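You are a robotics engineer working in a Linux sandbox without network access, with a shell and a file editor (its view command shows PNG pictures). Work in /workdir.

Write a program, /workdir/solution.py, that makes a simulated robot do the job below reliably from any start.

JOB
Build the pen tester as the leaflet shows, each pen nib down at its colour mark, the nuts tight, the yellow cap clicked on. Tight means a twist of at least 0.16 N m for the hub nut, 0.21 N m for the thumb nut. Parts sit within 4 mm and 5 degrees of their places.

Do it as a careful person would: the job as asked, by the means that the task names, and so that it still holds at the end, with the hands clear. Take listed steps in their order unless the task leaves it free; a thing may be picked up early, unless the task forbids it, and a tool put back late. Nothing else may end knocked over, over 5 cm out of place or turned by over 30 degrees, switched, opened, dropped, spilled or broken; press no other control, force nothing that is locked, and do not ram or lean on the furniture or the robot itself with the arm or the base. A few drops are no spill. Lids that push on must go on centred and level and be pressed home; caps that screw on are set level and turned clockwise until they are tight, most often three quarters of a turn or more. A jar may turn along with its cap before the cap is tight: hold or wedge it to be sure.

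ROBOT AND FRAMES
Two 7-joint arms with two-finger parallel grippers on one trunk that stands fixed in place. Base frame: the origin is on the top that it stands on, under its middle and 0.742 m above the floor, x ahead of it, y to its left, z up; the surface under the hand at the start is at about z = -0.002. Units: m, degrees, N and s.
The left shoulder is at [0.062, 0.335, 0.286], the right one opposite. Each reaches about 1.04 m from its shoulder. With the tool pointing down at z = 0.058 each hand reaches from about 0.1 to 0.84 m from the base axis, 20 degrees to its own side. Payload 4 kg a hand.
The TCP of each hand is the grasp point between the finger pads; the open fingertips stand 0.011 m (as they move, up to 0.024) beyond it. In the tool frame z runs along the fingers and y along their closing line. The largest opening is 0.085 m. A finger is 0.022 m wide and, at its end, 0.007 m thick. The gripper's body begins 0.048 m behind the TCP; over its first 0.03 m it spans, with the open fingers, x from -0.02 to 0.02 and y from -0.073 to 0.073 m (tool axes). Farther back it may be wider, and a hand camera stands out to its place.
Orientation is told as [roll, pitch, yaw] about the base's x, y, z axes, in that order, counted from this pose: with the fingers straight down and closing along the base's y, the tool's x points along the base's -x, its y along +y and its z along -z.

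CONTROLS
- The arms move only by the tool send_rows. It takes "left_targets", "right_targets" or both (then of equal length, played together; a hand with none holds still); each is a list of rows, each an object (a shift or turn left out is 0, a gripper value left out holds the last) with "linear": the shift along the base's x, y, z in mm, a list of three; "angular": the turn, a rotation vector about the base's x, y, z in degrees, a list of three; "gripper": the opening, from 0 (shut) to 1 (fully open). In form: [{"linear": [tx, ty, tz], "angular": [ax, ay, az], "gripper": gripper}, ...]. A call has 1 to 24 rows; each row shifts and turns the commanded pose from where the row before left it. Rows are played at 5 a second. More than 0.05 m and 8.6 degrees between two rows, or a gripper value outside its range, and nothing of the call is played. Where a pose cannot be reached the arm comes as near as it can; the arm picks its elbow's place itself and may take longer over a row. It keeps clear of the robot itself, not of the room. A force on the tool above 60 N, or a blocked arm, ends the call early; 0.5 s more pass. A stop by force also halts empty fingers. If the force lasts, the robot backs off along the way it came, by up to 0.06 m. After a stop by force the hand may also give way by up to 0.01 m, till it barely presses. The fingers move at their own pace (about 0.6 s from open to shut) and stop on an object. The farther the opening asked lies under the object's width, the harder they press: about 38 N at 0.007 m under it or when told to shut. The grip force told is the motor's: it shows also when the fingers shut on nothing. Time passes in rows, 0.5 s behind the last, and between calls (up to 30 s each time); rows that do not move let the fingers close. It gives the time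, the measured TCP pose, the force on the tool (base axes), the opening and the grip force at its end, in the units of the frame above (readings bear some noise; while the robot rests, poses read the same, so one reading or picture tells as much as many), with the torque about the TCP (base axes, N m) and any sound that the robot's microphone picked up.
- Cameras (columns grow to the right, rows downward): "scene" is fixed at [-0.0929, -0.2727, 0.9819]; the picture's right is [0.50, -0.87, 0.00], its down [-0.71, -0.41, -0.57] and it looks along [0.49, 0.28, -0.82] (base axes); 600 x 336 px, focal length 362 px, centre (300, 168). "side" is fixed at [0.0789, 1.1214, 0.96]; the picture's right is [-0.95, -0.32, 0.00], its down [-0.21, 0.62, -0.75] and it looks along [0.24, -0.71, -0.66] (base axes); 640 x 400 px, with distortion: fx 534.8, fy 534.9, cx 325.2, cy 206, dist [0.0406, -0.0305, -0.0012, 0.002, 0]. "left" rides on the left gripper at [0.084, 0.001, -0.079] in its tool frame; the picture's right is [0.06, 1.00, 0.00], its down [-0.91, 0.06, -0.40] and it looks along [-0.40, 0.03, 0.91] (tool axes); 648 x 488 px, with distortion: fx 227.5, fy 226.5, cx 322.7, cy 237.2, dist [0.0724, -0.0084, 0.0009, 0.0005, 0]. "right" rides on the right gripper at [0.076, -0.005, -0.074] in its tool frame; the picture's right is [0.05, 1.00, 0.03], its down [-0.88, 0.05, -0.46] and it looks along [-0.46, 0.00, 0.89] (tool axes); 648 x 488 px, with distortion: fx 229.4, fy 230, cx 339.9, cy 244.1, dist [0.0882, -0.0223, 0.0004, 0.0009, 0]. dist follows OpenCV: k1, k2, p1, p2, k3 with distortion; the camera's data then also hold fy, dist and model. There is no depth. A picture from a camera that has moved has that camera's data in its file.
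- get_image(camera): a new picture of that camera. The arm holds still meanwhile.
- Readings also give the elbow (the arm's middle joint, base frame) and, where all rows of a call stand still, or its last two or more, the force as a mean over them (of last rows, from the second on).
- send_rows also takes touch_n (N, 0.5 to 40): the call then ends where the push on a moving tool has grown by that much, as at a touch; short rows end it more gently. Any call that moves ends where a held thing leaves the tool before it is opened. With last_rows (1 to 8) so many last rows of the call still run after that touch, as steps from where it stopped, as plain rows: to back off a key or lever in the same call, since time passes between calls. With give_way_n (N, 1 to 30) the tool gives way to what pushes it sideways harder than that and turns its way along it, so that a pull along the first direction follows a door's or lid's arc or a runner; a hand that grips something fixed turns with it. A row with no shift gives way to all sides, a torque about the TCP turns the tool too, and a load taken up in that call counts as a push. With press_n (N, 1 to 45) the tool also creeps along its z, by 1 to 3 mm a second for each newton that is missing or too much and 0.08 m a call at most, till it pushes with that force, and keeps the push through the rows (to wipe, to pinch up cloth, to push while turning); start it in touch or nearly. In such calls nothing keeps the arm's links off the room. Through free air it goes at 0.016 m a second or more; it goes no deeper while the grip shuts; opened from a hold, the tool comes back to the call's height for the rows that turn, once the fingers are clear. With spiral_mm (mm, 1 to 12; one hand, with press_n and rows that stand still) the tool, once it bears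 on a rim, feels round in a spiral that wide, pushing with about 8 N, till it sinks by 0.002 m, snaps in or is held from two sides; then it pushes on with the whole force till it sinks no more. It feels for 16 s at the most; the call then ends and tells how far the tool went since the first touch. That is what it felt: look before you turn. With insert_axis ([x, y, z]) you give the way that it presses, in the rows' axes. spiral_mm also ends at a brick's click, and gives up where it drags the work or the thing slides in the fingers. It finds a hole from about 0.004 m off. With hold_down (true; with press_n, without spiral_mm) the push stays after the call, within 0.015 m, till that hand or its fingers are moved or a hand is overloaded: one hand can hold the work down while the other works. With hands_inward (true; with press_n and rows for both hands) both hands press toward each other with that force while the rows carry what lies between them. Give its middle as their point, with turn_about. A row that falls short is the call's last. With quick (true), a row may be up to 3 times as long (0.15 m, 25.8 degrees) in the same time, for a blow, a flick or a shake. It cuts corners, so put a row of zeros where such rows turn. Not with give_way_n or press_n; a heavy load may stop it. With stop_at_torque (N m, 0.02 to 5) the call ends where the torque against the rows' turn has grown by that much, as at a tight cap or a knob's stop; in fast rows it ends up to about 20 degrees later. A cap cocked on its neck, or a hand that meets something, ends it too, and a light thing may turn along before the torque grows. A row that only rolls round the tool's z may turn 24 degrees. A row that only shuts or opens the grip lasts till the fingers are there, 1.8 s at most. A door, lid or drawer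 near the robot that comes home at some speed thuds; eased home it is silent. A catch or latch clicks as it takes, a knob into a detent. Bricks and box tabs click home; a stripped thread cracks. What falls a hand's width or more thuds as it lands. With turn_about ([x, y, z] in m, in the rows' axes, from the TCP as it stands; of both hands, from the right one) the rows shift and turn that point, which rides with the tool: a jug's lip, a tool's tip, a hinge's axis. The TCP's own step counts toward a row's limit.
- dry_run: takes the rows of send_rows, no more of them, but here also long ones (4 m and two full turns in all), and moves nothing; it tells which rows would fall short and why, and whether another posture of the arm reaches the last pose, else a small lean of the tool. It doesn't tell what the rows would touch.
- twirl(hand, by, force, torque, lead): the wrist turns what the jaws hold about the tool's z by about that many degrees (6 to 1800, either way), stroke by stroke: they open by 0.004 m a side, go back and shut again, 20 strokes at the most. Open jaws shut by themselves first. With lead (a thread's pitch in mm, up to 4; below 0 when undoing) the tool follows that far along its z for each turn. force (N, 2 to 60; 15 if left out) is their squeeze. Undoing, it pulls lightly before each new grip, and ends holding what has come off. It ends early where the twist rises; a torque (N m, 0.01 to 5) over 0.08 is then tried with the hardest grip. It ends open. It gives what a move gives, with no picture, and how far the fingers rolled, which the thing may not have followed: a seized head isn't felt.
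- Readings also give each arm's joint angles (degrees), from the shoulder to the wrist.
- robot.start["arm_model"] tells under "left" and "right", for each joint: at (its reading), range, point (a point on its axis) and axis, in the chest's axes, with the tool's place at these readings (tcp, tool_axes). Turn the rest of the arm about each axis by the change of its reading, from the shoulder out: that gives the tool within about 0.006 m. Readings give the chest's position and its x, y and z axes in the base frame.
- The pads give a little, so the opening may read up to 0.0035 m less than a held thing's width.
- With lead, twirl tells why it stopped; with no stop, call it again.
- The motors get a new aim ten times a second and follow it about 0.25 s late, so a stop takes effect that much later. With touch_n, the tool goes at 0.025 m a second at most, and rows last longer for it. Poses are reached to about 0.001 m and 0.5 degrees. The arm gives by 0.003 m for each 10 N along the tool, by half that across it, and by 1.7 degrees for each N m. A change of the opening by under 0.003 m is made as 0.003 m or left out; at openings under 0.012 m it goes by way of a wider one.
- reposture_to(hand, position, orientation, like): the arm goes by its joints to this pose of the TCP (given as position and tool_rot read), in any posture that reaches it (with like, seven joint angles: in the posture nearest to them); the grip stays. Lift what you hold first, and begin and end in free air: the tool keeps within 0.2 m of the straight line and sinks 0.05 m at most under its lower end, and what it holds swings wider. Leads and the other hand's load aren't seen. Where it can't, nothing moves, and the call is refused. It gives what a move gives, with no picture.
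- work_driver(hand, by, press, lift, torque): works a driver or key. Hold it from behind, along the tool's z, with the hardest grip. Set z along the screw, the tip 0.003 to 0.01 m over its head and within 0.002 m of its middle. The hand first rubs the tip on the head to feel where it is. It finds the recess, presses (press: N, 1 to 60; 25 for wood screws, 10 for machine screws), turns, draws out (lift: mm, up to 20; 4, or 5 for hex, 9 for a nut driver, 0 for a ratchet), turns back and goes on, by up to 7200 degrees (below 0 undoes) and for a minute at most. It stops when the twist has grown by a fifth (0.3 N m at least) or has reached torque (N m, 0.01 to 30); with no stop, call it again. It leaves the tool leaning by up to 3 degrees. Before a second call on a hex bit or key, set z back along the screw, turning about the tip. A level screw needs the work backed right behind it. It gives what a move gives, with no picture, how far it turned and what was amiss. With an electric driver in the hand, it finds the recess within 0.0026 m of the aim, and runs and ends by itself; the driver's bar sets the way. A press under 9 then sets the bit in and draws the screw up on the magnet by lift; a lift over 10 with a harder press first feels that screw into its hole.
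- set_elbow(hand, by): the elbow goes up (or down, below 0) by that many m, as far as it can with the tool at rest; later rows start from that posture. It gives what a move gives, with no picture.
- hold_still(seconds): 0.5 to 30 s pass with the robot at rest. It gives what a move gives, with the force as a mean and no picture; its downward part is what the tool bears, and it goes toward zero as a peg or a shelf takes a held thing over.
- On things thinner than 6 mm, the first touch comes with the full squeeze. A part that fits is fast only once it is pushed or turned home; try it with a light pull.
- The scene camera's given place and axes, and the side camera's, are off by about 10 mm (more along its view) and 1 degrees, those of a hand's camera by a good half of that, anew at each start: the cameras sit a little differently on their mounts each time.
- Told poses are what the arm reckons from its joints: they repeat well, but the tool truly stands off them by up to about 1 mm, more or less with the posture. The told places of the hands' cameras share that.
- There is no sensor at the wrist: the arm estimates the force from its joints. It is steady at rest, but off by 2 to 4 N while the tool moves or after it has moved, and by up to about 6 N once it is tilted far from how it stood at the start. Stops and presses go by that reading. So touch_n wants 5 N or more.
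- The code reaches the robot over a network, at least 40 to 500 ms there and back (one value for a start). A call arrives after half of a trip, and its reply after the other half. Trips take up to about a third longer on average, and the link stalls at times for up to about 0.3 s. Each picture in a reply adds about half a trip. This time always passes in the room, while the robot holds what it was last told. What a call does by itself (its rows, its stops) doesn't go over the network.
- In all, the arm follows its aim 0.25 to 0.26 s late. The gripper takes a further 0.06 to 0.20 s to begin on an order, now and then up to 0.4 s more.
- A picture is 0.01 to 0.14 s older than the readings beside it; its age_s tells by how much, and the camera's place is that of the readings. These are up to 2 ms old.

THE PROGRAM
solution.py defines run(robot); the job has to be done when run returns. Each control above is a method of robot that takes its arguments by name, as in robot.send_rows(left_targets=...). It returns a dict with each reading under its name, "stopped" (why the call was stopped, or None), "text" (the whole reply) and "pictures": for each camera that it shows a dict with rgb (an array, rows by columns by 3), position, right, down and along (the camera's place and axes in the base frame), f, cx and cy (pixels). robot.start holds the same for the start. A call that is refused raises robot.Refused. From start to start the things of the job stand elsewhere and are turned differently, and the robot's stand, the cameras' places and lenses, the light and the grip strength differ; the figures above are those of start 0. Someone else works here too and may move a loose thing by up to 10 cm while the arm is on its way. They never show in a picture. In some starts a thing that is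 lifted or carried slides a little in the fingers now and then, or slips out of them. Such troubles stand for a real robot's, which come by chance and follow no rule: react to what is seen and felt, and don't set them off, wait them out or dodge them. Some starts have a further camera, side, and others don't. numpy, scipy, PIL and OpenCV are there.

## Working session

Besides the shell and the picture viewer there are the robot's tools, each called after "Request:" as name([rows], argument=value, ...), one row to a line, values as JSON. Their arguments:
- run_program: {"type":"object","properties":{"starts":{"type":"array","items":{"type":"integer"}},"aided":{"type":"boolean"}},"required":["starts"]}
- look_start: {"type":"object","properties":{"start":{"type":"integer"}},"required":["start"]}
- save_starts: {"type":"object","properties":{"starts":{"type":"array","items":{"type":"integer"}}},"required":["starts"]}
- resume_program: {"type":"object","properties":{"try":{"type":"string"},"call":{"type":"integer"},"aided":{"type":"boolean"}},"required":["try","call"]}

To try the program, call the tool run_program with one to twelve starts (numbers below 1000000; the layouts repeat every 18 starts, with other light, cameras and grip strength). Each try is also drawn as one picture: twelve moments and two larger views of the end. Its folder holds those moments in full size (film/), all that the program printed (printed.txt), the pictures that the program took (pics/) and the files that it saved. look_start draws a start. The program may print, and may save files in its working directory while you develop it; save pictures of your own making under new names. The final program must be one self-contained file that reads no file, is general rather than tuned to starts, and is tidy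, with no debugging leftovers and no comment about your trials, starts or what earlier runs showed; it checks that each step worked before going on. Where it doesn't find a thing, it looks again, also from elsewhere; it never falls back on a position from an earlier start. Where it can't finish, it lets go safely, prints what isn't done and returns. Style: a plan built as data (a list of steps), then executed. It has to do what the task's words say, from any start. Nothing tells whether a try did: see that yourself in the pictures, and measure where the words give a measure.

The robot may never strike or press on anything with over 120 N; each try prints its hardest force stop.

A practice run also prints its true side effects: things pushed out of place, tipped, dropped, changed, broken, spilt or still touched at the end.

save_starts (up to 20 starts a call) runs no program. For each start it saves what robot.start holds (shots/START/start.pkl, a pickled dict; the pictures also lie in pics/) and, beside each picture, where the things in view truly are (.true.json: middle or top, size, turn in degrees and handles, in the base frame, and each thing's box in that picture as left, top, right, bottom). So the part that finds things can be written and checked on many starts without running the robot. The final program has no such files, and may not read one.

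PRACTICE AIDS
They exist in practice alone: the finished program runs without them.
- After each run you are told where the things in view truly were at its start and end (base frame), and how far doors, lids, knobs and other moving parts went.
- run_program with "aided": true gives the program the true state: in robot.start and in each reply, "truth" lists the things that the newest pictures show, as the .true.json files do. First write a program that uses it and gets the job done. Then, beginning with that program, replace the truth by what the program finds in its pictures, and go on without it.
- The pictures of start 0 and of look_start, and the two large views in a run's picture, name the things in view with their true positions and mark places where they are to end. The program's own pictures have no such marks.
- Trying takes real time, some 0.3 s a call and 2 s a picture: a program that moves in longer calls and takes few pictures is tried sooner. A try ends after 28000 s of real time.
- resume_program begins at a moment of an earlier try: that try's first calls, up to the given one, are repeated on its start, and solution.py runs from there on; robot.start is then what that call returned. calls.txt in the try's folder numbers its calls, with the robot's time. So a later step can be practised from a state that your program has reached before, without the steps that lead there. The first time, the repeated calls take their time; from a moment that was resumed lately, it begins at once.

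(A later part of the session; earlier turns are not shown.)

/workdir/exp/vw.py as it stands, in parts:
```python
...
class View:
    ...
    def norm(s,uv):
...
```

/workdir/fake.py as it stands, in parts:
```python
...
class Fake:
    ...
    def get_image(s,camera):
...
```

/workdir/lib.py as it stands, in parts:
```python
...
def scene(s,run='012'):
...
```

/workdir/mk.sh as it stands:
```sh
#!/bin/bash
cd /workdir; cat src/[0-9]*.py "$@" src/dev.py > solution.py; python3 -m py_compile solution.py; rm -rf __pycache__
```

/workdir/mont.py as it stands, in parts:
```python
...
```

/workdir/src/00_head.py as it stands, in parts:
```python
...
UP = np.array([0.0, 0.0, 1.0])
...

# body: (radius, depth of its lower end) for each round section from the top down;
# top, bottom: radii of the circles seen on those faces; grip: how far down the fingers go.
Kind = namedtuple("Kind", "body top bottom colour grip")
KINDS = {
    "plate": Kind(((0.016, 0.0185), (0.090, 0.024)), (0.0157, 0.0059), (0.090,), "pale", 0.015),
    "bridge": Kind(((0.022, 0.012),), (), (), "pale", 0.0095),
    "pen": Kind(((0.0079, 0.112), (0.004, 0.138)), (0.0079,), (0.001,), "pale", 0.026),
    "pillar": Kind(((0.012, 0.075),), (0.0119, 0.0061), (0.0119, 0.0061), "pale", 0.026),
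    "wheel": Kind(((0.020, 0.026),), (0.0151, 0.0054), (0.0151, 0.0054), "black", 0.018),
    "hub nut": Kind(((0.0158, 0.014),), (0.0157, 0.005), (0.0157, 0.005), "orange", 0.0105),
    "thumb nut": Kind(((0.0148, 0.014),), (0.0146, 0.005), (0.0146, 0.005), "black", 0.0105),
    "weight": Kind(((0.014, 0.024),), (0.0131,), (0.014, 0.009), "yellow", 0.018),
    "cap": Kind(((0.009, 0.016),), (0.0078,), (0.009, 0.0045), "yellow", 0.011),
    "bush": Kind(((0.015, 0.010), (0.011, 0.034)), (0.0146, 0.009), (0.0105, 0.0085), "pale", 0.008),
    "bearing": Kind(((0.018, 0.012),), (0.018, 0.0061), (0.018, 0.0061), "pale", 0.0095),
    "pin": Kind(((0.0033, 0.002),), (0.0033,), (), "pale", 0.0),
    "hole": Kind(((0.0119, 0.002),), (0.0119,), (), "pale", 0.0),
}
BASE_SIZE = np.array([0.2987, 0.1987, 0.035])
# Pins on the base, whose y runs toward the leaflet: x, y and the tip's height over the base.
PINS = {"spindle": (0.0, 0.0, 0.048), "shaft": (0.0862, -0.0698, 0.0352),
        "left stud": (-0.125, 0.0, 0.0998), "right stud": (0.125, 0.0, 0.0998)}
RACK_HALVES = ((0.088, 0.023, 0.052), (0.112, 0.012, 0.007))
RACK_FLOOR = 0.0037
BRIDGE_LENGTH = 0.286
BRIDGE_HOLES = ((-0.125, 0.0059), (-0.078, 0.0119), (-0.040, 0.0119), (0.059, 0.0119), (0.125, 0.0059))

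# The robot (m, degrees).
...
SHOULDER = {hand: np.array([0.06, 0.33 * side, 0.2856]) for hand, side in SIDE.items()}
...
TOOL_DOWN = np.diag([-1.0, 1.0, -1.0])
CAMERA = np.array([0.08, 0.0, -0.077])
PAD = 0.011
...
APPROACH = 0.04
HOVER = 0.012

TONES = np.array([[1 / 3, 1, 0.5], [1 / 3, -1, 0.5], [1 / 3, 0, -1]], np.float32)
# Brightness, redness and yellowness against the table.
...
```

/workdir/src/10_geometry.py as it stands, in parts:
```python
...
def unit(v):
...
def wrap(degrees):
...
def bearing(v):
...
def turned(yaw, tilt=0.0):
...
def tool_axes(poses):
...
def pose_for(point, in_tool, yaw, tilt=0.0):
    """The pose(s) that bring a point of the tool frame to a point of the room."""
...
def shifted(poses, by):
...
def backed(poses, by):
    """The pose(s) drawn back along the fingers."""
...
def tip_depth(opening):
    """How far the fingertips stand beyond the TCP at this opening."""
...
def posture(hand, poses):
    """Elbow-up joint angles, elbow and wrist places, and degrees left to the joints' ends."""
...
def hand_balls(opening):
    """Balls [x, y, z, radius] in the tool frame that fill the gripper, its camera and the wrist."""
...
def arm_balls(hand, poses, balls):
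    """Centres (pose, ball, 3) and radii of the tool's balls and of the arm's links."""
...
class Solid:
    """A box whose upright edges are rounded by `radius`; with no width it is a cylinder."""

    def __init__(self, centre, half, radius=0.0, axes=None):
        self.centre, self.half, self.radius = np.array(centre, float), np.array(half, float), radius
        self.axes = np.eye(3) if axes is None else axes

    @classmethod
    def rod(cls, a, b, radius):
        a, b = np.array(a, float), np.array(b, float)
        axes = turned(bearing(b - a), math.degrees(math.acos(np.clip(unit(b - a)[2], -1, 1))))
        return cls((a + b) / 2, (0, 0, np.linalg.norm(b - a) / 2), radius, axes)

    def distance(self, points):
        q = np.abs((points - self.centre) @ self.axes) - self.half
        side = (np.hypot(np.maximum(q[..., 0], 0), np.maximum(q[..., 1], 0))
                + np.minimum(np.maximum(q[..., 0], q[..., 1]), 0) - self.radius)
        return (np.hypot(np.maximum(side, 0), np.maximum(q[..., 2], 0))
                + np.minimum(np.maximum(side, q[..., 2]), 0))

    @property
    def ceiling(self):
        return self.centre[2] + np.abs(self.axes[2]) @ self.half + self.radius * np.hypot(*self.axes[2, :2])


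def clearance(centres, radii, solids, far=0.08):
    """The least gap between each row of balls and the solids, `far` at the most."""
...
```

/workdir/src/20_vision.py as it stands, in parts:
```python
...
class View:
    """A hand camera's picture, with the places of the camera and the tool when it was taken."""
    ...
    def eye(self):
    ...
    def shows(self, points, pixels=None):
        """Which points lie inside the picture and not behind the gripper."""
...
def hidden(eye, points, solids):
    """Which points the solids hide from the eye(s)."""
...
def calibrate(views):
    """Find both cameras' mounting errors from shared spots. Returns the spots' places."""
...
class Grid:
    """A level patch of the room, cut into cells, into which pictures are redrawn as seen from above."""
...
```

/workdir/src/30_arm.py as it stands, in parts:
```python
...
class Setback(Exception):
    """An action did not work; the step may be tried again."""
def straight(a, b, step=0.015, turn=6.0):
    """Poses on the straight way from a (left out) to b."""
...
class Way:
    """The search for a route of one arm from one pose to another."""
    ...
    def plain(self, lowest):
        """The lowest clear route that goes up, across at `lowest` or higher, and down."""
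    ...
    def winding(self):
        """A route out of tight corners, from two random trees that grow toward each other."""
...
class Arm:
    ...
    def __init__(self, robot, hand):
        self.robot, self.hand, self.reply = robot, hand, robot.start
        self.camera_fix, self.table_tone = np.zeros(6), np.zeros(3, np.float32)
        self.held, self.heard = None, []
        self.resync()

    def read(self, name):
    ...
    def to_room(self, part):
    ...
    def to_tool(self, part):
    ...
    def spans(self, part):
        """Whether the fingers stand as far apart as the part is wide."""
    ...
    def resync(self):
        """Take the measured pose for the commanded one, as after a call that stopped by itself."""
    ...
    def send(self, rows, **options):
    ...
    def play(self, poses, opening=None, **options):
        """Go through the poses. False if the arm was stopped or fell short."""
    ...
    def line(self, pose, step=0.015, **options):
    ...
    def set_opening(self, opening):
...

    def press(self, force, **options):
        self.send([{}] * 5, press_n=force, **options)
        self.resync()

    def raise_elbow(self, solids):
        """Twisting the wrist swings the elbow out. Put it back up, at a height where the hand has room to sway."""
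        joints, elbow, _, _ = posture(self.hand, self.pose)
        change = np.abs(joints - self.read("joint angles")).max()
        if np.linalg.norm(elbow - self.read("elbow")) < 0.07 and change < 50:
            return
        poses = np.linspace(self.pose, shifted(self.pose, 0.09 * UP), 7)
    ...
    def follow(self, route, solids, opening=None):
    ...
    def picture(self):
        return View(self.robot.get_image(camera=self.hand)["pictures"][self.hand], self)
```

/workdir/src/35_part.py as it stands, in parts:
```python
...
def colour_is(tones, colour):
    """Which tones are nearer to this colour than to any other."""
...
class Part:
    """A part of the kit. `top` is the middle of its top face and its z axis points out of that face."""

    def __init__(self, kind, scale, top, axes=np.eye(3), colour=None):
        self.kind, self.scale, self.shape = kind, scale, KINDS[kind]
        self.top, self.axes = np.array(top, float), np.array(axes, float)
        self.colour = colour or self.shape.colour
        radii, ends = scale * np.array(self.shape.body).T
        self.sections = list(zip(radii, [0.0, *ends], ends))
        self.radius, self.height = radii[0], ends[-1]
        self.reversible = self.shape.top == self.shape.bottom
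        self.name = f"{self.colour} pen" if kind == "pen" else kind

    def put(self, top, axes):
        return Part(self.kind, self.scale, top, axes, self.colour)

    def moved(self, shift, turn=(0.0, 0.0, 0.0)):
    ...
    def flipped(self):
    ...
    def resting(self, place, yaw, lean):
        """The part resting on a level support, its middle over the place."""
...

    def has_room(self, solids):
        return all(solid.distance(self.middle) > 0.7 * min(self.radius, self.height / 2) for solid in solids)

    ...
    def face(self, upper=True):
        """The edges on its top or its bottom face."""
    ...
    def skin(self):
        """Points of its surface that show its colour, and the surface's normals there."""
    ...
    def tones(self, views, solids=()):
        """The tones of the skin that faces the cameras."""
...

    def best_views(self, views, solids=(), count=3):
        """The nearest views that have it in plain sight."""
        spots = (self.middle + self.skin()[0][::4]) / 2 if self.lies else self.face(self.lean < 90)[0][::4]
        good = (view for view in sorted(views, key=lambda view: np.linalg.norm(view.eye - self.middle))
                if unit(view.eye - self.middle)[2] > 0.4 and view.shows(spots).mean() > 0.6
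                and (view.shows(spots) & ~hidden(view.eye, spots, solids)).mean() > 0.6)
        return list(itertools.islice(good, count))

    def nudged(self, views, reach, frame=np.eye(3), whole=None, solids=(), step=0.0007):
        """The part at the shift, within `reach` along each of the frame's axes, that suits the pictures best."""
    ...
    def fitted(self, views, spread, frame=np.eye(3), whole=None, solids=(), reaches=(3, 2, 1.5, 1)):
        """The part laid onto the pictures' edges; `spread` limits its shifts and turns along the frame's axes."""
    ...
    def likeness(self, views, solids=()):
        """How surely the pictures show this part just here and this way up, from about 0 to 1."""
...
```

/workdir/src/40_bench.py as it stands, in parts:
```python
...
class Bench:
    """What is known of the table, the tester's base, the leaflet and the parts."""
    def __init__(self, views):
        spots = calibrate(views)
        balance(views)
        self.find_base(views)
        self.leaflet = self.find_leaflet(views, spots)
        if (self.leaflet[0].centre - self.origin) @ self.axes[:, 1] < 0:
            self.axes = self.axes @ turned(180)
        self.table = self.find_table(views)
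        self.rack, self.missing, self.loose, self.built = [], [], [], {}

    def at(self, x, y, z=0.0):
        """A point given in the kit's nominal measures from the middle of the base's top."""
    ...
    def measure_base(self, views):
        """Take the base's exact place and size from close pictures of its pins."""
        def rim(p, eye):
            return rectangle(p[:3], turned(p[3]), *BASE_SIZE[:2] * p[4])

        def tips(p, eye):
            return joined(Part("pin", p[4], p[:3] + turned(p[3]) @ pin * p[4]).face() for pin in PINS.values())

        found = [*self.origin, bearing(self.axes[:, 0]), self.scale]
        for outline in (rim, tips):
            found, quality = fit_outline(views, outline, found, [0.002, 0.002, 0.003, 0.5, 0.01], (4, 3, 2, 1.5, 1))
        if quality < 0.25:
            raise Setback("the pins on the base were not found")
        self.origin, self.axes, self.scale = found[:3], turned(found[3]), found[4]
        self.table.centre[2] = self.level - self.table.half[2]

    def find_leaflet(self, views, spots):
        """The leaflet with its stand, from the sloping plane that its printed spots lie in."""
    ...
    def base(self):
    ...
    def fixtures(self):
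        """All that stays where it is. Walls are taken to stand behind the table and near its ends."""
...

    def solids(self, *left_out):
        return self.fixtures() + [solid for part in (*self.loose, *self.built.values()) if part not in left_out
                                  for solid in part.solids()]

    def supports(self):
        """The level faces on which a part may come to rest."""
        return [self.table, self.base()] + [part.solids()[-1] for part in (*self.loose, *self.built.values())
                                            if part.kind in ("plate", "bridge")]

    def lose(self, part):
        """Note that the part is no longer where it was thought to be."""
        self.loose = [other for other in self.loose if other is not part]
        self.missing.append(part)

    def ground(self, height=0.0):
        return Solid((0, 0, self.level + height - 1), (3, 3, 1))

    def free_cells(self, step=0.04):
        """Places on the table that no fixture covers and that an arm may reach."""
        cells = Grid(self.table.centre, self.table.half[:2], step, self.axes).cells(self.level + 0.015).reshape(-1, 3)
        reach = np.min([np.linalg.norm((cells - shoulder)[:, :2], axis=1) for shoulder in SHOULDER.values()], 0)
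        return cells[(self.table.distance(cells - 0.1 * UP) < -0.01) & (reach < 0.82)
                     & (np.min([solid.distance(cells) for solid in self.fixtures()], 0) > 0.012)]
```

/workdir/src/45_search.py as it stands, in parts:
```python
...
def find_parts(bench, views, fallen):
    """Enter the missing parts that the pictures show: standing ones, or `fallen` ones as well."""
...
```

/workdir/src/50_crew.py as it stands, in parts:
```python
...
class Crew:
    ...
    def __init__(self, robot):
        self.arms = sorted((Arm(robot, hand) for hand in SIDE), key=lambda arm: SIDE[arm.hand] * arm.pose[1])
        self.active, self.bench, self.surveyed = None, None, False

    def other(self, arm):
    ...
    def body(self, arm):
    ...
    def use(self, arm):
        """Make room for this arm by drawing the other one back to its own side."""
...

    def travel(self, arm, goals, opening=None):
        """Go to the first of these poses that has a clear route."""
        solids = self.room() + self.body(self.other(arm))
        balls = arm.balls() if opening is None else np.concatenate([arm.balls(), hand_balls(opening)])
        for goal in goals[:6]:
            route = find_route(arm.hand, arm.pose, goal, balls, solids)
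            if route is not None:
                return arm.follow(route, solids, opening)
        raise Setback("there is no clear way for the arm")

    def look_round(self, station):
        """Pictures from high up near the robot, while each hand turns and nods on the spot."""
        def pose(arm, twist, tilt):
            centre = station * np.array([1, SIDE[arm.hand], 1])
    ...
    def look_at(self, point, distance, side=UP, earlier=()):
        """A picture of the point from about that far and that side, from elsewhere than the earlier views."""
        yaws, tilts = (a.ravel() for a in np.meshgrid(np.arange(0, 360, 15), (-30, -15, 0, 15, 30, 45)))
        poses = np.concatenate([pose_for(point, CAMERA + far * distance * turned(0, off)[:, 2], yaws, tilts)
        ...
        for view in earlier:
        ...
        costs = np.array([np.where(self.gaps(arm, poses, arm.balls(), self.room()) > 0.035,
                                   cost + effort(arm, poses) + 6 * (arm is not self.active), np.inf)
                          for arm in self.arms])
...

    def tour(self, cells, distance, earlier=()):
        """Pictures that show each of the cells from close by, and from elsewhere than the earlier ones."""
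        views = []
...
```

```bash
cd /workdir && python3 - <<'E'
import re
def sub(f,a,b):
    s=open(f).read(); assert s.count(a)==1,(f,a,s.count(a)); open(f,'w').write(s.replace(a,b))
open('ed.py','w').write('''def sub(f,a,b):
    import glob
    f=glob.glob(f'/workdir/src/{f}*')[0] if '/' not in f else f
    s=open(f).read(); assert s.count(a)==1,(f,a,s.count(a)); open(f,'w').write(s.replace(a,b))
def redef(f,name,new):
    """replace a whole def (function or method) by name"""
    import glob,re
    f=glob.glob(f'/workdir/src/{f}*')[0]; L=open(f).read().split('\\n')
    i=[k for k,l in enumerate(L) if re.match(rf'\\s*def {name}\\(',l)]; assert len(i)==1,(name,i); i=i[0]
    ind=len(L[i])-len(L[i].lstrip()); j=i+1
    while j<len(L) and (not L[j].strip() or len(L[j])-len(L[j].lstrip())>ind): j+=1
    while not L[j-1].strip(): j-=1
    if not new: j+=1+(ind==0)
    open(f,'w').write('\\n'.join(L[:i]+(new.strip('\\n').split('\\n') if new else [])+L[j:]))
''')
from ed import *
s=open('src/00_head.py').read()
a=s.index('# body:'); b=s.index('BASE_SIZE')
s=s[:a]+'''# body: (radius, depth of its lower end) for each round section from the top down;
# top, bottom: radii of the circles seen on those faces; grip: how far down the fingers go;
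# seat: the height of its top over the base once it is fitted; proud: how much higher it rests at first.
Kind = namedtuple("Kind", "body top bottom colour grip seat proud", defaults=(0.0, 0.0, 0.0))
KINDS = {
    "bearing": Kind(((0.018, 0.012),), (0.018, 0.0061), (0.018, 0.0061), "pale", 0.0095, 0.012),
    "wheel": Kind(((0.020, 0.026),), (0.0151, 0.0054), (0.0151, 0.0054), "black", 0.018, 0.026),
    "plate": Kind(((0.016, 0.0185), (0.090, 0.024)), (0.0157, 0.0059), (0.090,), "pale", 0.015, 0.036),
    "cap": Kind(((0.009, 0.016),), (0.0078,), (0.009, 0.0045), "yellow", 0.011, 0.0425, 0.0065),
    "hub nut": Kind(((0.0158, 0.014),), (0.0157, 0.005), (0.0157, 0.005), "orange", 0.0105, 0.050, 0.0065),
    "pillar": Kind(((0.012, 0.075),), (0.0119, 0.0061), (0.0119, 0.0061), "pale", 0.026, 0.075),
    "bridge": Kind(((0.022, 0.012),), (), (), "pale", 0.0095, 0.087),
    "thumb nut": Kind(((0.0148, 0.014),), (0.0146, 0.005), (0.0146, 0.005), "black", 0.0105, 0.101, 0.0065),
    "bush": Kind(((0.015, 0.010), (0.011, 0.034)), (0.0146, 0.009), (0.0105, 0.0085), "pale", 0.008, 0.097),
    "pen": Kind(((0.0079, 0.112), (0.004, 0.138)), (0.0079,), (0.001,), "pale", 0.026, 0.156),
    "weight": Kind(((0.014, 0.024),), (0.0131,), (0.014, 0.009), "yellow", 0.018, 0.163),
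    "pin": Kind(((0.0033, 0.002),), (0.0033,), (), "pale"),
    "hole": Kind(((0.0119, 0.002),), (0.0119,), (), "pale"),
}
PEN_COLOURS = ("green", "blue", "red")
'''+s[b:]
s=s.replace('HOVER = 0.012\n','HOVER = 0.012\nPLAY = 0.014\n')
open('src/00_head.py','w').write(s)
sub('35','''    @property
    def lowest(self):''','''    @property
    def yaw(self):
        return bearing(self.axes[:, 1]) - 90

    @property
    def lowest(self):''')
sub('35','''    def has_room(self, solids):''','''    def same(self, other):
        return self.kind == other.kind and np.linalg.norm(self.middle - other.middle) < 0.012

    def core(self):
        """Points along its length."""
        half = self.axes[:, 0] * BRIDGE_LENGTH * self.scale / 2 if self.kind == "bridge" else self.top - self.middle
        return np.linspace(self.middle - half, self.middle + half, 60)

    def in_hand(self, slant):
        """The part in the tool frame, gripped so that it is upright when the hand is tilted by `slant`."""
        sine, cosine = math.sin(math.radians(slant)), math.cos(math.radians(slant))
        depth = (self.sections[0][2] / 2 if abs(cosine) < 0.3
                 else self.shape.grip * self.scale - PAD * abs(sine) if cosine > 0 else 0.0025 + PAD * abs(sine))
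        past = (min(self.radius - 0.002, 0.013) - PAD * abs(cosine)) * (abs(sine) > 0.3)
        axes = TOOL_DOWN @ turned(0, -slant)
        return self.put(tip_depth(2 * self.radius) * UP + axes @ [past * np.sign(sine), 0, depth], axes)

    def hand_poses(self, held, turns):
        """Poses, turned so far against the part, of a hand that has it here and holds it like `held`."""
        slant = math.degrees(math.atan2(held.axes[0, 2], -held.axes[2, 2]))
        tilts = slant + self.lean * np.where(turns < 180, 1, -1)
        return pose_for(self.top, held.top, wrap(self.yaw + turns), wrap(tilts))

    def has_room(self, solids):''')
sub('40','''        self.rack, self.missing, self.loose, self.built = [], [], [], {}
''','''        self.rack, self.missing, self.loose, self.built, self.places = [], [], [], {}, {}
''')
sub('40','''        self.table.centre[2] = self.level - self.table.half[2]
''','''        self.table.centre[2] = self.level - self.table.half[2]
        self.places = {place: Part("pin", self.scale, self.at(*pin)) for place, pin in PINS.items()}
''')
redef('40','solids','''
    def solids(self, *left_out):
        return self.fixtures() + [solid for part in (*self.loose, *self.built.values())
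                                  if not any(map(part.same, left_out)) for solid in part.solids()]

    def mouth(self, place):
        """The uppermost thing at a place of the tester, on which the next part there is centred."""
        return max([self.places[place], *(part for (at, _), part in self.built.items() if at == place)],
                   key=lambda part: part.top[2])

    def rise(self, part):
        """How far the part has to go up to be clear of what it sits on or in."""
        tops = [solid.ceiling for solid in self.solids(part) if solid.distance(part.core()).min() < 0]
        return max([part.lowest, *tops]) - part.lowest + HOVER

    def rests(self, part, leans, near):
        """Ways to set the part down at roomy places of the table, not far from a point."""
        solids, cells, rests = self.solids(part), self.free_cells(0.03), []
        room = np.min([solid.distance(cells) for solid in solids] + [-0.6 * self.table.distance(cells - 0.5 * UP)], 0)
        merit = np.minimum(room, 0.1) - 0.1 * np.linalg.norm(cells - near, axis=1)
        for _ in range(10):
            cell = cells[merit.argmax()]
            merit[np.linalg.norm(cells - cell, axis=1) < 0.12] = -1
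            rests += [part.resting(np.array([*cell[:2], self.level]), yaw, lean) for lean in leans
                      for yaw in range(0, 360, 45 if lean % 180 or part.kind == "bridge" else 360)]
        return [rest for rest in rests if clearance(rest.balls()[:, :3], rest.balls()[:, 3], solids) > 0.015]
''')
redef('40','lose','''
    def take(self, part):
        self.loose = [other for other in self.loose if not other.same(part)]

    def lose(self, part):
        """Note that the part is no longer where it was thought to be."""
        self.take(part)
        self.missing.append(part)
''')
redef('50','travel','''
    def travel(self, arm, goals, opening=None):
        """Go to the first of these poses that has a clear route."""
        solids = self.room() + self.body(self.other(arm))
        balls = arm.balls() if opening is None else np.concatenate([arm.balls(), hand_balls(opening)])
        ways = [Way(arm.hand, arm.pose, goal, balls, solids) for goal in goals[:6]]
        level = min if arm.held else max
        for route in itertools.chain((way.plain(level(way.ends[:, 2])) for way in ways),
                                     (way.winding() for way in ways[:2])):
            if route is not None:
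                return arm.follow(route, solids, opening)
        raise Setback("there is no clear way for the arm")
''')
sub('50','''    def tour(self''','''    def peek(self, arm, pose, part, opening=None):
        """A picture of the part from nearly above, with the hand near the pose and turned as it is there."""
        shifts = np.array(list(itertools.product(np.arange(0, 0.15, 0.02), (0, -0.03, 0.03, -0.06, 0.06),
                                                 (0.005, 0.03, 0.06, 0.1))))
        poses = np.concatenate([shifted(np.tile([*pose[:4], tilt], (len(shifts), 1)), shifts @ turned(pose[3]).T)
                                for tilt in (pose[4], pose[4] / 3)])
        axes, points = tool_axes(poses), part.spots()
        eyes, in_tool = poses[:, :3] + axes @ CAMERA, (points - poses[:, None, :3]) @ axes
        in_hand = [Solid((0, 0, -0.03), (0.014, 0.07, 0.056)), *(arm.held.solids(0.005) if arm.held else ())]
        unseen = (hidden(eyes[:, None], points, self.bench.solids(part)) | hidden(CAMERA, in_tool, in_hand)
                  | (unit(in_tool - CAMERA) @ turned(0, -25)[:, 2] < 0.78))
        gaps = self.gaps(arm, poses, hand_balls(opening) if opening else arm.balls(), self.room())
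        cost = (2 * unseen.mean(1) + np.linalg.norm(unit(eyes - part.middle) - UP, axis=1)
                + 4 * np.linalg.norm(poses[:, :3] - pose[:3], axis=1) + 0.01 * np.abs(poses[:, 4] - pose[4])
                + 0.003 / np.maximum(gaps, 0.001))
        self.travel(arm, poses[gaps > 0.002][np.argsort(cost[gaps > 0.002])], opening)
        return arm.picture()

    def tour(self''')
sub('35','''    def best_views(self, views, solids=(), count=3):
        """The nearest views that have it in plain sight."""
        spots = (self.middle + self.skin()[0][::4]) / 2 if self.lies else self.face(self.lean < 90)[0][::4]
''','''    def spots(self):
        """A few points that have to be in sight for the part to be recognised."""
        return (self.middle + self.skin()[0][::4]) / 2 if self.lies else self.face(self.lean < 90)[0][::4]

    def best_views(self, views, solids=(), count=3):
        """The nearest views that have it in plain sight."""
        spots = self.spots()
''')
sub('35','''    def __init__(self, kind, scale, top, axes=np.eye(3), colour=None):
        self.kind, self.scale, self.shape = kind, scale, KINDS[kind]
''','''    def __init__(self, name, scale, top, axes=np.eye(3)):
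        colour, self.kind = name.split() if name.endswith(" pen") else (None, name)
        self.name, self.scale, self.shape = name, scale, KINDS[self.kind]
''')
sub('35','''        self.name = f"{self.colour} pen" if kind == "pen" else kind
''','')
sub('35','Part(self.kind, self.scale, top, axes, self.colour)','Part(self.name, self.scale, top, axes)')
E
cat > src/55_handling.py <<'E'
# ---------------------------------------------------------------------------
# Picking parts up and putting them down
# ---------------------------------------------------------------------------

SLANTS = np.arange(-180.0, 180.0, 5.0)
Move = namedtuple("Move", "arm slant part turn goal goal_turn")


def turns_for(part):
    return np.arange(0.0, 360.0, 180 if part.lies or part.kind == "bridge" else 15)


class Handler(Crew):
    """The crew at work on single parts."""

    def strain(self, arm, part, poses):
        """How awkward it is to grip or release the part at each pose; infinite where it cannot be done."""
        stations = np.array([poses, backed(poses, APPROACH / 2), backed(poses, APPROACH),
                             shifted(poses, self.bench.rise(part) * UP)])
        slack = posture(arm.hand, stations)[3].min(0)
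        able, strain = (slack > 0) & (np.abs(poses[..., 4] - 15) < 61), np.full(slack.shape, np.inf)
        if able.any():
            centres, radii = arm_balls(arm.hand, stations[:, able].reshape(-1, 5), hand_balls(2 * part.radius + PLAY))
            fingers, solids = radii < 0.007, self.room(part)
            floor = part.top[2] - part.shape.grip * part.scale if part.lean < 30 else part.lowest + 0.0015
            higher = [solid for solid in solids if solid.ceiling > floor]
            gaps = np.minimum(clearance(centres[:, fingers], radii[fingers], higher, 0.03) * 2,
                              clearance(centres[:, ~fingers], radii[~fingers], solids + part.solids(), 0.04))
            gaps = gaps.reshape(len(stations), -1).min(0)
            strain[able] = np.where(gaps > 0.002, 0.08 / np.maximum(gaps, 0.002) + 30 / (slack[able] + 3)
                                    + 0.3 * np.abs(poses[able][:, 4]), np.inf)
        return strain

    def strains(self, part):
        """The strain for each arm, slant and turn."""
        poses = np.array([part.hand_poses(part.in_hand(slant), turns_for(part)) for slant in SLANTS])
        return np.array([self.strain(arm, part, poses) for arm in self.arms])

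    def next_move(self, part, seat):
        """The first move of the easiest way to the seat, which may lead over the table for a new grip."""
        starts = [part, part.flipped()] if part.reversible and part.lies else [part]
        stops = [seat, *starts]
        tables = [self.strains(stop) for stop in stops]
        tables[0][:, np.abs(SLANTS) > 2400 * part.shape.grip] = np.inf
        for enough in (55, np.inf):
            grips = np.array([table if part.kind == "bridge" else table.min(2, keepdims=True) for table in tables])
            hops = 20 + (grips[:, None] + grips).min((2, 3, 4))
            hops[:, 1:1 + len(starts)] = np.inf
            to_go = np.array([0.0, *hops[1:, 0]])
            for _ in range(3):
                to_go = np.minimum(to_go, (hops + to_go).min(1))
            totals = (hops + to_go)[1:1 + len(starts)]
            if totals.min() < enough:
                start, goal = np.unravel_index(totals.argmin(), totals.shape)
                print('   move total', round(totals.min(), 1), 'stops', len(stops), 'goal', goal)  # DEV
                return self.easiest(starts[start], tables[1 + start], stops[goal], tables[goal])
            if enough < np.inf:
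                leans = [lean for lean in part.leans(part.lean > 30 or part.kind == "pen") if lean < 180]
                stops += self.bench.rests(part, leans, (part.middle + seat.middle) / 2)
                tables += [self.strains(stop) for stop in stops[len(tables):]]
        return None

    def easiest(self, part, taking, goal, leaving):
        pairs = taking[..., None] + leaving[:, :, None] + (np.where(np.eye(2), 0, np.inf) if part.kind == "bridge" else 0)
        pairs += np.reshape([3 * (arm is not self.active) for arm in self.arms], (2, 1, 1, 1))
        which, grip = np.unravel_index(pairs.argmin(), pairs.shape)[:2]
        arm, held = self.arms[which], part.in_hand(SLANTS[grip])
        first, last = (stop.hand_poses(held, turns_for(stop)) for stop in (part, goal))
        cost = pairs[which, grip] + 0.3 * effort(arm.hand, arm.pose, first)[:, None]
        cost += 0.3 * effort(arm.hand, first[:, None], last) + self.variety(cost.shape)
        turn, goal_turn = np.unravel_index(cost.argmin(), cost.shape)
        return Move(arm, SLANTS[grip], part, turns_for(part)[turn], goal, turns_for(goal)[goal_turn])

    def locate(self, part, views, reach, rise=0.0):
        """The part as close pictures show it, up to `reach` aside and `rise` higher or lower; None if they don't."""
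        solids, turn = self.bench.solids(part), 0.05 * (part.lies or part.kind == "bridge")
        seen = part.nudged(views, (reach, reach, rise), solids=solids)
        seen = seen.fitted(views, [0.001, 0.001, rise / 4, 0, 0, turn], solids=solids, reaches=(2, 1.5, 1))
        print('   locate', part.name, (1000 * (seen.top - part.top)).round(1), round(seen.likeness(views, solids), 2))  # DEV
        NOTES.append(('locate', REC.n, part, seen, [v.n for v in views]))  # DEV
        return seen if seen.likeness(views, solids) > 0.22 else None

    def pick(self, move):
        arm, part, bench = move.arm, move.part, self.bench
        held = part.in_hand(move.slant)
        self.use(arm)
        views = [self.peek(arm, backed(part.hand_poses(held, move.turn), APPROACH), part, 2 * part.radius + PLAY)]
        part = self.locate(part, views, 0.005)
        if part:
            self.travel(arm, [backed(part.hand_poses(held, move.turn), APPROACH)])
            views.append(arm.picture())
        if not part or not self.locate(part, views[1:], 0.002):
            bench.lose(move.part)
            raise Setback(f"the {held.name} is no longer where it was")
        reached = arm.line(part.hand_poses(held, move.turn), 0.005, touch_n=10)
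        if reached or np.linalg.norm(arm.to_tool(part).top - held.top) < 0.002:
            arm.set_opening(0.0)
        if not arm.spans(part):
            bench.lose(move.part)
            arm.let_go(part)
            raise Setback(f"the fingers did not get hold of the {part.name}")
        bench.take(move.part)
        arm.held = arm.to_tool(part)
        arm.held.top[1] = 0.0
        arm.held_as_seen = self.see_grip(arm, arm.picture())
        if not arm.line(shifted(arm.pose, bench.rise(part) * UP), 0.01):
            raise Setback(f"the {part.name} did not come up")

    def see_grip(self, arm, view):
        """The held part in the tool frame, as the hand's own camera sees it."""
        seen = arm.to_room(arm.held).nudged([view], (0.006, 0.0007, 0.006), arm.axes, True)
        seen = seen.fitted([view], [0.001, 0.0005, 0.001, 0, 0.03, 0], arm.axes, True, reaches=(2, 1.5, 1))
        NOTES.append(('grip', REC.n, arm.to_room(arm.held), seen, [view.n]))  # DEV
        return arm.to_tool(seen)

    def follow_grip(self, arm, view):
        """Take note if the held part has slid in the fingers."""
        seen = self.see_grip(arm, view)
        shift = (seen.top - arm.held_as_seen.top) * [1, 0, 1]
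        turn = cv2.Rodrigues(seen.axes @ arm.held_as_seen.axes.T)[0].ravel() * [0, 1, 0]
        print('   grip', (1000 * shift).round(1), np.degrees(turn[1]).round(1), true_slide(arm))  # DEV

    def put(self, arm, goal, turn, mouth=None):
        """Lower the held part to the goal, centred on the mouth that it goes onto or into, and keep hold of it."""
        def pose(height):
            return shifted(goal.hand_poses(arm.held, turn), height * UP)

        def short():
            return arm.to_room(arm.held).top[2] - goal.top[2]

        rise = self.bench.rise(goal)
        if mouth:
            view = self.peek(arm, pose(rise), mouth)
            goal = goal.moved((self.locate(mouth, [view], 0.003) or mouth).top - mouth.top)
            self.follow_grip(arm, view)
        self.travel(arm, [pose(rise)])
        self.follow_grip(arm, arm.picture())
        arm.play(np.concatenate([straight(arm.pose, pose(rise), 0.005), straight(pose(rise), pose(-0.002), 0.004)]),
                 touch_n=8)
        print('   short', round(1000 * short(), 1))  # DEV
        if mouth and short() > 0.0015:
            arm.press(10, spiral_mm=4)
            print('   short', round(1000 * short(), 1))  # DEV
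        if short() > 0.005:
            arm.line(shifted(arm.pose, (rise - short()) * UP))
            raise Setback(f"the {goal.name} did not go down to its place")
        return goal

    def set_aside(self, arm):
        """Put the held part down on the table."""
        part = arm.to_room(arm.held)
        arm.line(shifted(arm.pose, self.bench.rise(part) * UP), 0.01)
        options = []
        for rest in self.bench.rests(part, part.leans(True), part.middle):
            strain = self.strain(arm, rest, rest.hand_poses(arm.held, turns_for(rest)))
            options += zip(strain + 20 * np.linalg.norm(rest.top - part.top), itertools.repeat(rest), turns_for(rest))
        cost, rest, turn = min(options, key=lambda option: option[0], default=(np.inf, None, None))
        rest, turn = (rest, turn) if cost < np.inf else (self.move.part, self.move.turn)
        self.bench.loose.append(self.put(arm, rest, turn))
        arm.let_go(rest)
E
cat > src/60_builder.py <<'E'
# ---------------------------------------------------------------------------
# The steps of the job
# ---------------------------------------------------------------------------

class Builder(Handler):
    """Each step ends with a check and raises Setback if it did not work."""

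    def survey(self):
        """Find the bench, the base and all the parts."""
        views, close = self.look_round(np.array([0.29, 0.17, 0.51]) + 0.01 * self.variety(3)), []
        bench = self.bench = Bench(views)
        views += self.tour(bench.free_cells(), 0.33)
        for x, y, _ in sorted(PINS.values()):
            close.append(self.look_at(bench.at(x, y, 0.1), 0.17, earlier=close))
        calibrate(views + close)
        bench.measure_base(close)
        print('   base', bench.origin, bearing(bench.axes[:, 0]), bench.scale, bench.level, [arm.camera_fix for arm in self.arms])  # DEV
        bench.missing = [Part(step.part, bench.scale, bench.origin) for step in PLAN if step.action == "fit"]
        find_parts(bench, views + close, False)
        if bench.missing:
            self.search(views, [(np.inf, 0.3), (np.inf, 0.24)])
        self.surveyed = True

    def search(self, views, rounds):
        """Look for the missing parts in rounds of (how far about their last places, from what distance)."""
        bench, self.surveyed = self.bench, False
        for reach, distance in rounds:
            tester = Grid(bench.origin, BASE_SIZE[:2] / 2, 0.03, bench.axes).cells(bench.origin[2] + 0.025)
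            cells = np.concatenate([bench.free_cells(), tester.reshape(-1, 3)])
            away = np.min([np.linalg.norm((cells - part.top)[:, :2], axis=1) for part in bench.missing], 0)
            for _ in range(1 if reach == np.inf else 2):
                views += self.tour(cells[away < reach], distance, views)
            find_parts(bench, views, True)
            if not bench.missing:
                break
        self.surveyed = True

    def recover(self):
        """After a setback: empty the hands and find what has gone astray."""
        for arm in self.arms:
            if arm.held and arm.spans(arm.held):
                self.set_aside(arm)
            elif arm.held:
                self.bench.missing.append(arm.to_room(arm.held))
                arm.let_go(arm.held)
        if self.bench and self.bench.missing:
            self.search([], [(0.1, 0.24), (0.25, 0.28), (np.inf, 0.33), (np.inf, 0.27)])

    def fit(self, name, place):
        """Bring a part to its place on the tester."""
        bench, mouth = self.bench, self.bench.mouth(place)
        seat = Part(name, bench.scale, [*mouth.top[:2], bench.origin[2]], bench.axes)
        seat = seat.moved((seat.shape.seat * bench.scale + seat.shape.proud) * UP)
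        for _ in range(5):
            parts = sorted((part for part in bench.loose if part.name == name),
                           key=lambda part: bench.base().distance(part.middle))
            move = self.move = next(filter(None, (self.next_move(part, seat) for part in parts)), None)
            if not move:
                raise Setback(f"no hand can get at the {name}" if parts else f"the {name} was not found")
            print('   MOVE', move.arm.hand, move.slant, move.part.middle, round(move.part.lean), move.turn, move.goal.middle, round(move.goal.lean), move.goal_turn)  # DEV
            self.pick(move)
            placed = self.put(move.arm, move.goal, move.goal_turn, mouth if move.goal is seat else None)
            move.arm.let_go(placed)
            if move.goal is seat:
                return self.check_seat(move.arm, placed, place)
            bench.loose.append(placed)
        raise Setback(f"the {name} did not get to its place")

    def check_seat(self, arm, seat, place):
        """Look from two sides whether the part that the hand has just left sits at its seat."""
        bench = self.bench
        bench.built[place, seat.kind] = seat
        views = [arm.picture(), self.peek(arm, arm.pose, seat)]
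        seen = self.locate(seat, views, 0.0035, 0.004 + seat.shape.proud)
        if not seen or not -0.004 - seat.shape.proud < seen.top[2] - seat.top[2] < 0.0035:
            bench.missing.append(bench.built.pop((place, seat.kind)))
            raise Setback(f"the {seat.name} does not sit at its place")
        bench.built[place, seat.kind] = seen if seat.shape.proud else seen.moved((seat.top - seen.top) * UP)

    def over(self, part, wanted):
        """Bring a hand over a fitted part, with room to twist by up to `wanted` degrees.

        Returns the hand, the part as it is seen from there and the yaws that the hand can go through.
        """
        held, twists, options = part.in_hand(0), np.arange(-120.0, 121.0, 10.0), []
        for arm in self.arms:
            yaws = bearing(part.top - SHOULDER[arm.hand]) + 180 + twists
            strain = self.strain(arm, part, pose_for(part.top, held.top, yaws))
            options += [(strain[a:b + 1].max() + 10 * max(1, wanted / (yaws[b] - yaws[a])) + 2 * (arm is not self.active)
                         + abs(wrap((yaws[a] + yaws[b]) / 2 - arm.pose[3])) / 200, arm, yaws[a:b + 1])
                        for a, b in itertools.combinations(range(len(yaws)), 2)]
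        cost, arm, yaws = min(options, key=lambda option: option[0])
        if cost == np.inf:
            raise Setback(f"no hand can get at the {part.name}")
        self.use(arm)
        view = self.peek(arm, pose_for(part.top + APPROACH * UP, held.top, yaws.mean()), part, 2 * part.radius + PLAY)
        part = self.locate(part, [view], 0.003) or part
        self.travel(arm, [pose_for(part.top + APPROACH * UP, held.top, yaws.mean())])
        part = self.locate(part, [view, arm.picture()], 0.002, part.shape.proud) or part
        if not arm.line(pose_for(part.top, held.top, yaws.mean()), 0.005, touch_n=10):
            arm.line(shifted(arm.pose, 0.002 * UP))
        return arm, part, yaws

    def check_home(self, arm, part, place):
        """Look whether a nut or the cap has gone all the way down."""
        home = part.moved((self.bench.at(0, 0, part.shape.seat) - part.top) * UP)
        seen = self.locate(home, [arm.picture(), self.peek(arm, arm.pose, home)], 0.002, part.shape.proud + 0.001)
        if seen and abs(seen.top[2] - home.top[2]) < 0.0025:
            self.bench.built[place, part.kind] = home
        else:
            raise Setback(f"the {part.name} is not all the way down")

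    def click(self, name, place):
        """Press the cap onto its shaft till it snaps."""
        arm, cap, _ = self.over(self.bench.built[place, name], 10)
        arm.set_opening(0.0)
        for force in (15, 24):
            if "snap" not in arm.heard:
                arm.press(force)
        arm.let_go(cap)
        self.check_home(arm, cap, place)

    def tighten(self, name, place):
        """Run a nut down its thread stroke by stroke, then twist it till it resists well over the asked torque."""
        arm, nut, yaws = self.over(self.bench.built[place, name], 240)
        width, yaw = 2 * nut.radius, yaws.mean()
        lowest = arm.pose[2] + self.bench.at(0, 0, nut.shape.seat)[2] - nut.top[2]

        def twist(to, sink=False, **options):
            nonlocal yaw
            z = max(lowest, arm.pose[2] + THREAD_PITCH * (to - yaw) / 360 * sink)
            poses = np.linspace([*arm.pose[:3], yaw, 0], [*nut.top[:2], z, to, 0], math.ceil(abs(to - yaw) / 10 - 0.01) + 1)
            done = arm.play(poses[1:], **options)
            yaw = (yaw + to) / 2 + wrap(arm.pose[3] - (yaw + to) / 2)
            return done

        def resists():
            high = 0
            while high < 2 and yaw > max(yaws[0], yaws[-1] - 45):
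                twist(yaw - 3)
                high += arm.read("moment")[2] > TIGHT_TORQUE
            return high == 2

        tight = stalled = False
        for _ in range(math.ceil(12 * 360 / np.ptp(yaws))):
            twist(yaws[-1])
            arm.set_opening(0.0 if stalled else width - 0.0045)
            if not arm.spans(nut) or (tight := stalled and resists()):
                break
            stalled = not twist(yaws[0], True, stop_at_torque=0.25) or arm.pose[2] < lowest + 0.0002
            arm.set_opening(width + 0.008)
        arm.let_go(nut)
        if not tight:
            raise Setback(f"the {name} did not get tight")
        self.check_home(arm, nut, place)

    def read_marks(self):
        """Read from the side of the bridge which hole is marked for which pen."""
        bench, bridge = self.bench, self.bench.built["spindle", "bridge"]
        holes = [Part("hole", bench.scale, bridge.top + x * bench.scale * bridge.axes[:, 0]) for x, _ in BRIDGE_HOLES[1:4]]
        front = -bridge.radius * bridge.axes[:, 1] - bridge.height / 2 * UP
        patch = np.array(list(itertools.product(np.linspace(-0.006, 0.006, 5), [0], (-0.002, 0, 0.002)))) @ bridge.axes.T
        side = UP - 1.3 * bridge.axes[:, 1] + 0.1 * self.variety(3)
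        view = self.look_at(bridge.top + front, 0.17, side)
        shares = np.array([[(colour_is(view.tones(hole.top + front + patch), colour)
                             & view.shows(hole.top + front + patch)).mean() for hole in holes] for colour in PEN_COLOURS])
        order = max(itertools.permutations(range(3)), key=lambda order: shares[range(3), order].sum())
        print('   marks', shares.round(2).tolist(), [view.tones(hole.top + front + patch).mean(0).round(2) for hole in holes])  # DEV
        if (shares[range(3), order] > 0.25).sum() < 2:
            raise Setback("the colour marks could not be read")
        bench.places.update({f"{colour} mark": holes[n] for colour, n in zip(PEN_COLOURS, order)})

    def withdraw(self):
        """Take both hands away from the work."""
        for arm in self.arms:
            if arm.held:
                self.recover()
        if self.active:
            self.use(self.other(self.active))

    def carry_out(self, step):
        """Try a step till its check passes. False if it never does."""
        for self.tries in range(8):
            try:
                print('=====', step, 'try', self.tries, 'call', REC.n)  # DEV
                checkpoint(self, step)  # DEV
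                if self.tries:
                    self.recover()
                getattr(self, step.action)(*filter(None, step[1:]))
                return True
            except Setback as setback:
                print(f"{describe(step)}: {setback}")
                tell(f"#{REC.n} {describe(step)}: {setback}")  # DEV
        return False
E
cat > src/70_plan.py <<'E'
# ---------------------------------------------------------------------------
# The plan, in the leaflet's order
# ---------------------------------------------------------------------------

Step = namedtuple("Step", "action part place", defaults=(None, None))
STUDS = ("left stud", "right stud")
PLAN = [
    Step("survey"),
    Step("fit", "bearing", "spindle"),
    Step("fit", "wheel", "shaft"),
    Step("fit", "plate", "spindle"),
    Step("fit", "cap", "shaft"),
    Step("click", "cap", "shaft"),
    Step("fit", "hub nut", "spindle"),
    Step("tighten", "hub nut", "spindle"),
    *(Step("fit", "pillar", stud) for stud in STUDS),
    Step("fit", "bridge", "spindle"),
    *(Step(action, "thumb nut", stud) for stud in STUDS for action in ("fit", "tighten")),
    Step("read_marks"),
    *(Step("fit", "bush", f"{colour} mark") for colour in PEN_COLOURS),
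    *(Step("fit", f"{colour} pen", f"{colour} mark") for colour in PEN_COLOURS),
    *(Step("fit", "weight", f"{colour} mark") for colour in PEN_COLOURS),
    Step("withdraw"),
]


def describe(step):
    return " ".join(filter(None, (step.action.replace("_", " "), step.part, step.place and f"at the {step.place}")))


def run(robot):
    builder = Builder(robot)
    builder, first = restore(builder)  # DEV
    for number, step in enumerate(PLAN):
        if number < first: continue  # DEV
        if not builder.carry_out(step):
            builder.carry_out(PLAN[-1])
            print("Not done: " + "; ".join(map(describe, PLAN[number:-1] or [step])))
            return
    print("The pen tester is built.")
    tell("BUILT")  # DEV
E
python3 - <<'E'
import sys; sys.path.insert(0,'/workdir')
from ed import *
sub('00','RACK_FLOOR = 0.0037\n','RACK_FLOOR = 0.0037\nTHREAD_PITCH = 0.00125\nTIGHT_TORQUE = 0.42\n')
redef('50','effort','''
def effort(hand, start, poses):
    """Roughly the seconds that the arm needs to get to each pose."""
    return np.abs(posture(hand, poses)[0] - posture(hand, start)[0]).max(-1) / 40
''')
sub('50','effort(arm, poses) +','effort(arm.hand, arm.pose, poses) +')
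sub('50','''        self.active, self.bench, self.surveyed = None, None, False
''','''        self.active, self.bench, self.surveyed, self.tries = None, None, False, 0

    def variety(self, shape):
        """Random extra costs, by which a repeated step is done in another way."""
        return np.random.default_rng(self.tries).uniform(0, min(self.tries, 3), shape)
''')
sub('30','self.held, self.heard = None, []','self.held, self.held_as_seen, self.heard = None, None, []')
redef('30','press','''
    def press(self, force, **options):
        self.send([{}] * 5, press_n=force, insert_axis=[0.0, 0.0, -1.0], **options)
        self.resync()

    def let_go(self, part):
        self.held = None
        self.set_opening(max(self.opening, 2 * part.radius + 0.01))
        self.line(backed(self.pose, APPROACH), 0.01)
''')
sub('30','''        return View(self.robot.get_image(camera=self.hand)["pictures"][self.hand], self)''','''        view = View(self.robot.get_image(camera=self.hand)["pictures"][self.hand], self); view.n = REC.n; return view  # DEV
        return View(self.robot.get_image(camera=self.hand)["pictures"][self.hand], self)''')
E
cat > src/dev.py <<'E'


# ----- development harness (not part of the final program) -----
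import pickle, time, traceback, zlib, base64, builtins, os, io, sys
np.set_printoptions(suppress=True, precision=4, linewidth=220)
_LOG=[]; NOTES=[]; CKPT={}
def print(*a,**k):
    if not _LOG: _LOG.append(open('log.txt','w'))
    builtins.print(*a,file=_LOG[0],flush=True)
def tell(s): builtins.print(s[:110])
class _P(pickle.Pickler):
    def persistent_id(s,o):
        if isinstance(o,Recorder): return 'robot'
        if isinstance(o,type) and globals().get(o.__name__) is o and o.__name__!='Rotation': return o.__name__
class _U(pickle.Unpickler):
    def persistent_load(s,n): return REC if n=='robot' else globals()[n]
def dumps(o):
    f=io.BytesIO(); _P(f,4).dump(o); return f.getvalue()
def checkpoint(b,step):
    if b.bench: CKPT[REC.n]=dumps((b,PLAN.index(step)))
    if globals().get('STOP_AT')==PLAN.index(step): raise KeyError('stop')
def restore(b):
    if 'STATE' not in globals(): return b,0
    b,k=_U(io.BytesIO(zlib.decompress(base64.b64decode(STATE)))).load()
    for a in b.arms: a.reply=REC.start
    if b.tries: b.recover()
    return b,k
_NAME={'drive wheel':'wheel','thrust bearing':'bearing','test plate':'plate','pillar':'pillar','pen bridge':'bridge','guide bush':'bush','test pen':'pen','pen weight':'weight','shaft cap':'cap'}
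def true_slide(arm):
    p=arm.to_room(arm.held); T=[t for t in REC.truth or [] if _NAME.get(t['name'])==p.kind and np.linalg.norm(t['centre']-p.middle)<0.03]
    return ('TRUE',((T[0]['centre']-p.middle)@arm.axes*1000).round(1).tolist(),T[0]['tilt']) if T else ''
class Recorder:
    def __init__(s, robot):
        s.robot=robot; s.start=robot.start; s.Refused=robot.Refused; s.log=[('start',{},robot.start)]; s.truth=robot.start.get('truth'); s.n=0; s.t=0
    def __getattr__(s,name):
        if name.startswith('__'): raise AttributeError(name)
        def f(**k):
            s.n+=1
            try: r=getattr(s.robot,name)(**k)
            except s.Refused as e:
                s.log.append((name,k,str(e))); print(f'  #{s.n} {name} REFUSED {e}'); raise
            s.log.append((name,k,r))
            if name=='get_image':
                s.truth=r.get('truth'); print(f'  #{s.n} pic {k["camera"]}')
                s.log[-1]=(name,k,{**r,'pictures':{c:{**p,'rgb':None} for c,p in r['pictures'].items()}})
            elif name=='dry_run': print(f'  #{s.n} dry {r["text"][:200]}')
            else:
                h=k.get('hand') or ('left' if 'left_targets' in k else 'right'); s.t=r['t']
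                rows=k.get(h+'_targets',[])
                d=np.sum([x.get('linear',[0,0,0]) for x in rows],0) if rows else ''
                o={a:b for a,b in k.items() if not a.endswith('targets') and a not in('hand','like','position','orientation','insert_axis')}
                g=[round(float(x['gripper'])*85,1) for x in rows if 'gripper' in x][:1]
                extra=[l.replace('; the commanded pose is now the measured one','') for l in r['text'].split('\n') if not l.startswith(('t:','left','right','chest'))]
                print(f"  #{s.n} t{r['t']} {h[0]} {name if name!='send_rows' else len(rows)} {np.round(d,1) if rows else ''} {g or ''} {o or ''} -> {r[h+'_position']} {r[h+'_tool_rot']} F{r[h+'_wrist_force']} M{r[h+'_moment'][2]} w{r[h+'_grip_width']} g{r[h+'_finger_force']} q{np.round(r[h+'_joint angles']).astype(int).tolist()} {extra or ''}")
            return r
        return f
_run=run
def run(robot):
    global REC
    REC=Recorder(robot); t=time.time(); c=time.process_time()
    try: _run(REC)
    except Exception: print(traceback.format_exc()); builtins.print(traceback.format_exc()[-300:])
    finally:
        pickle.dump(REC.log,open('log.pkl','wb')); pickle.dump(CKPT,open('ckpt.pkl','wb')); open('notes.pkl','wb').write(dumps(NOTES))
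        builtins.print('real',round(time.time()-t),'cpu',round(time.process_time()-c))
E
./mk.sh; ls runs/012_start18/pics | head -8; df -h /workdir | tail -1; du -sh runs/012_start18/*; head -5 runs/012_start18/calls.txt
```

```text
000_left.json
000_left.png
000_right.json
000_right.png
000_scene.json
000_scene.png
000_side.json
000_side.png
/dev/vda        252G  2.4G   79G   3% /
4.0K	runs/012_start18/calls.txt
2.5M	runs/012_start18/film
1.3M	runs/012_start18/film.png
32M	runs/012_start18/log.pkl
8.0K	runs/012_start18/log.txt
14M	runs/012_start18/pics
4.0K	runs/012_start18/printed.txt
56K	runs/012_start18/solution.py
1 0.9 s send_rows
2 2.5 s send_rows
3 3.7 s send_rows
4 6.1 s send_rows
5 11.8 s reposture_to
```

```bash
cd /workdir && ls runs/012_start18/pics | grep png | tr '\n' ' ' | cut -c1-300; grep -n pic runs/012_start18/log.txt | head -4
cat > t.py <<'E'
import lib
from lib import *
lib.REC=types.SimpleNamespace(n=0,truth=None); lib.NOTES=[]
for s in map(int,sys.argv[1:]):
    V,B=scene(s); B.rack=[];B.loose=[];B.built={}
    B.places={place: Part("pin", B.scale, B.at(*pin)) for place, pin in PINS.items()}
    B.missing=[Part(st.part,B.scale,B.origin) for st in PLAN if st.action=='fit']
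    lib.print=lambda *a:None
    t=time.time(); find_parts(B,V,False); print('==',s,[p.name for p in B.missing],round(time.time()-t))
    if B.missing:
        del lib.print
        t=time.time(); find_parts(B,V,True); print([p.name for p in B.missing],round(time.time()-t))
    pickle.dump(B,open(f'cache/B{s}.pkl','wb'))
E
export OMP_NUM_THREADS=1; python3 t.py 18 20 34 > o1.txt 2>&1 & python3 t.py 27 35 33 > o2.txt 2>&1; wait; cat o1.txt o2.txt
```

```text
000_left.png 000_right.png 000_scene.png 000_side.png 008_left.png 010_left.png 013_left.png 015_left.png 018_left.png 022_left.png 024_left.png 025_right.png 028_right.png 030_right.png 033_right.png 035_right.png 038_right.png 040_right.png 046_right.png 048_right.png 053_right.png 059_right.png 0
6:  #6 pic left
8:  #8 pic left
10:  #10 pic left
12:  #12 pic left
== 18 ['weight'] 26
   cand weight 0.37 [0.5389 0.2192 0.0098] 0 True True
   cand weight 0.26 [0.5383 0.2186 0.0097] 180 False False
[] 36
== 20 ['green pen', 'red pen'] 26
['green pen', 'red pen'] 31
== 34 ['bush'] 26
   cand bush 0.43 [0.0721 0.0581 0.0053] 80 True True
   cand bush 0.43 [0.0721 0.0581 0.0053] 80 False False
   cand bush 0.25 [0.0854 0.0556 0.0085] 180 False False
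[] 29
== 27 ['blue pen'] 26
['blue pen'] 14
== 35 ['bearing', 'pillar'] 25
   cand bearing 0.46 [ 0.5549 -0.7495 -0.0022] 0 True True
['pillar'] 33
== 33 ['pillar', 'thumb nut'] 26
   cand thumb nut 0.44 [ 0.2748 -0.6294  0.0025] 0 True True
['pillar'] 36
```

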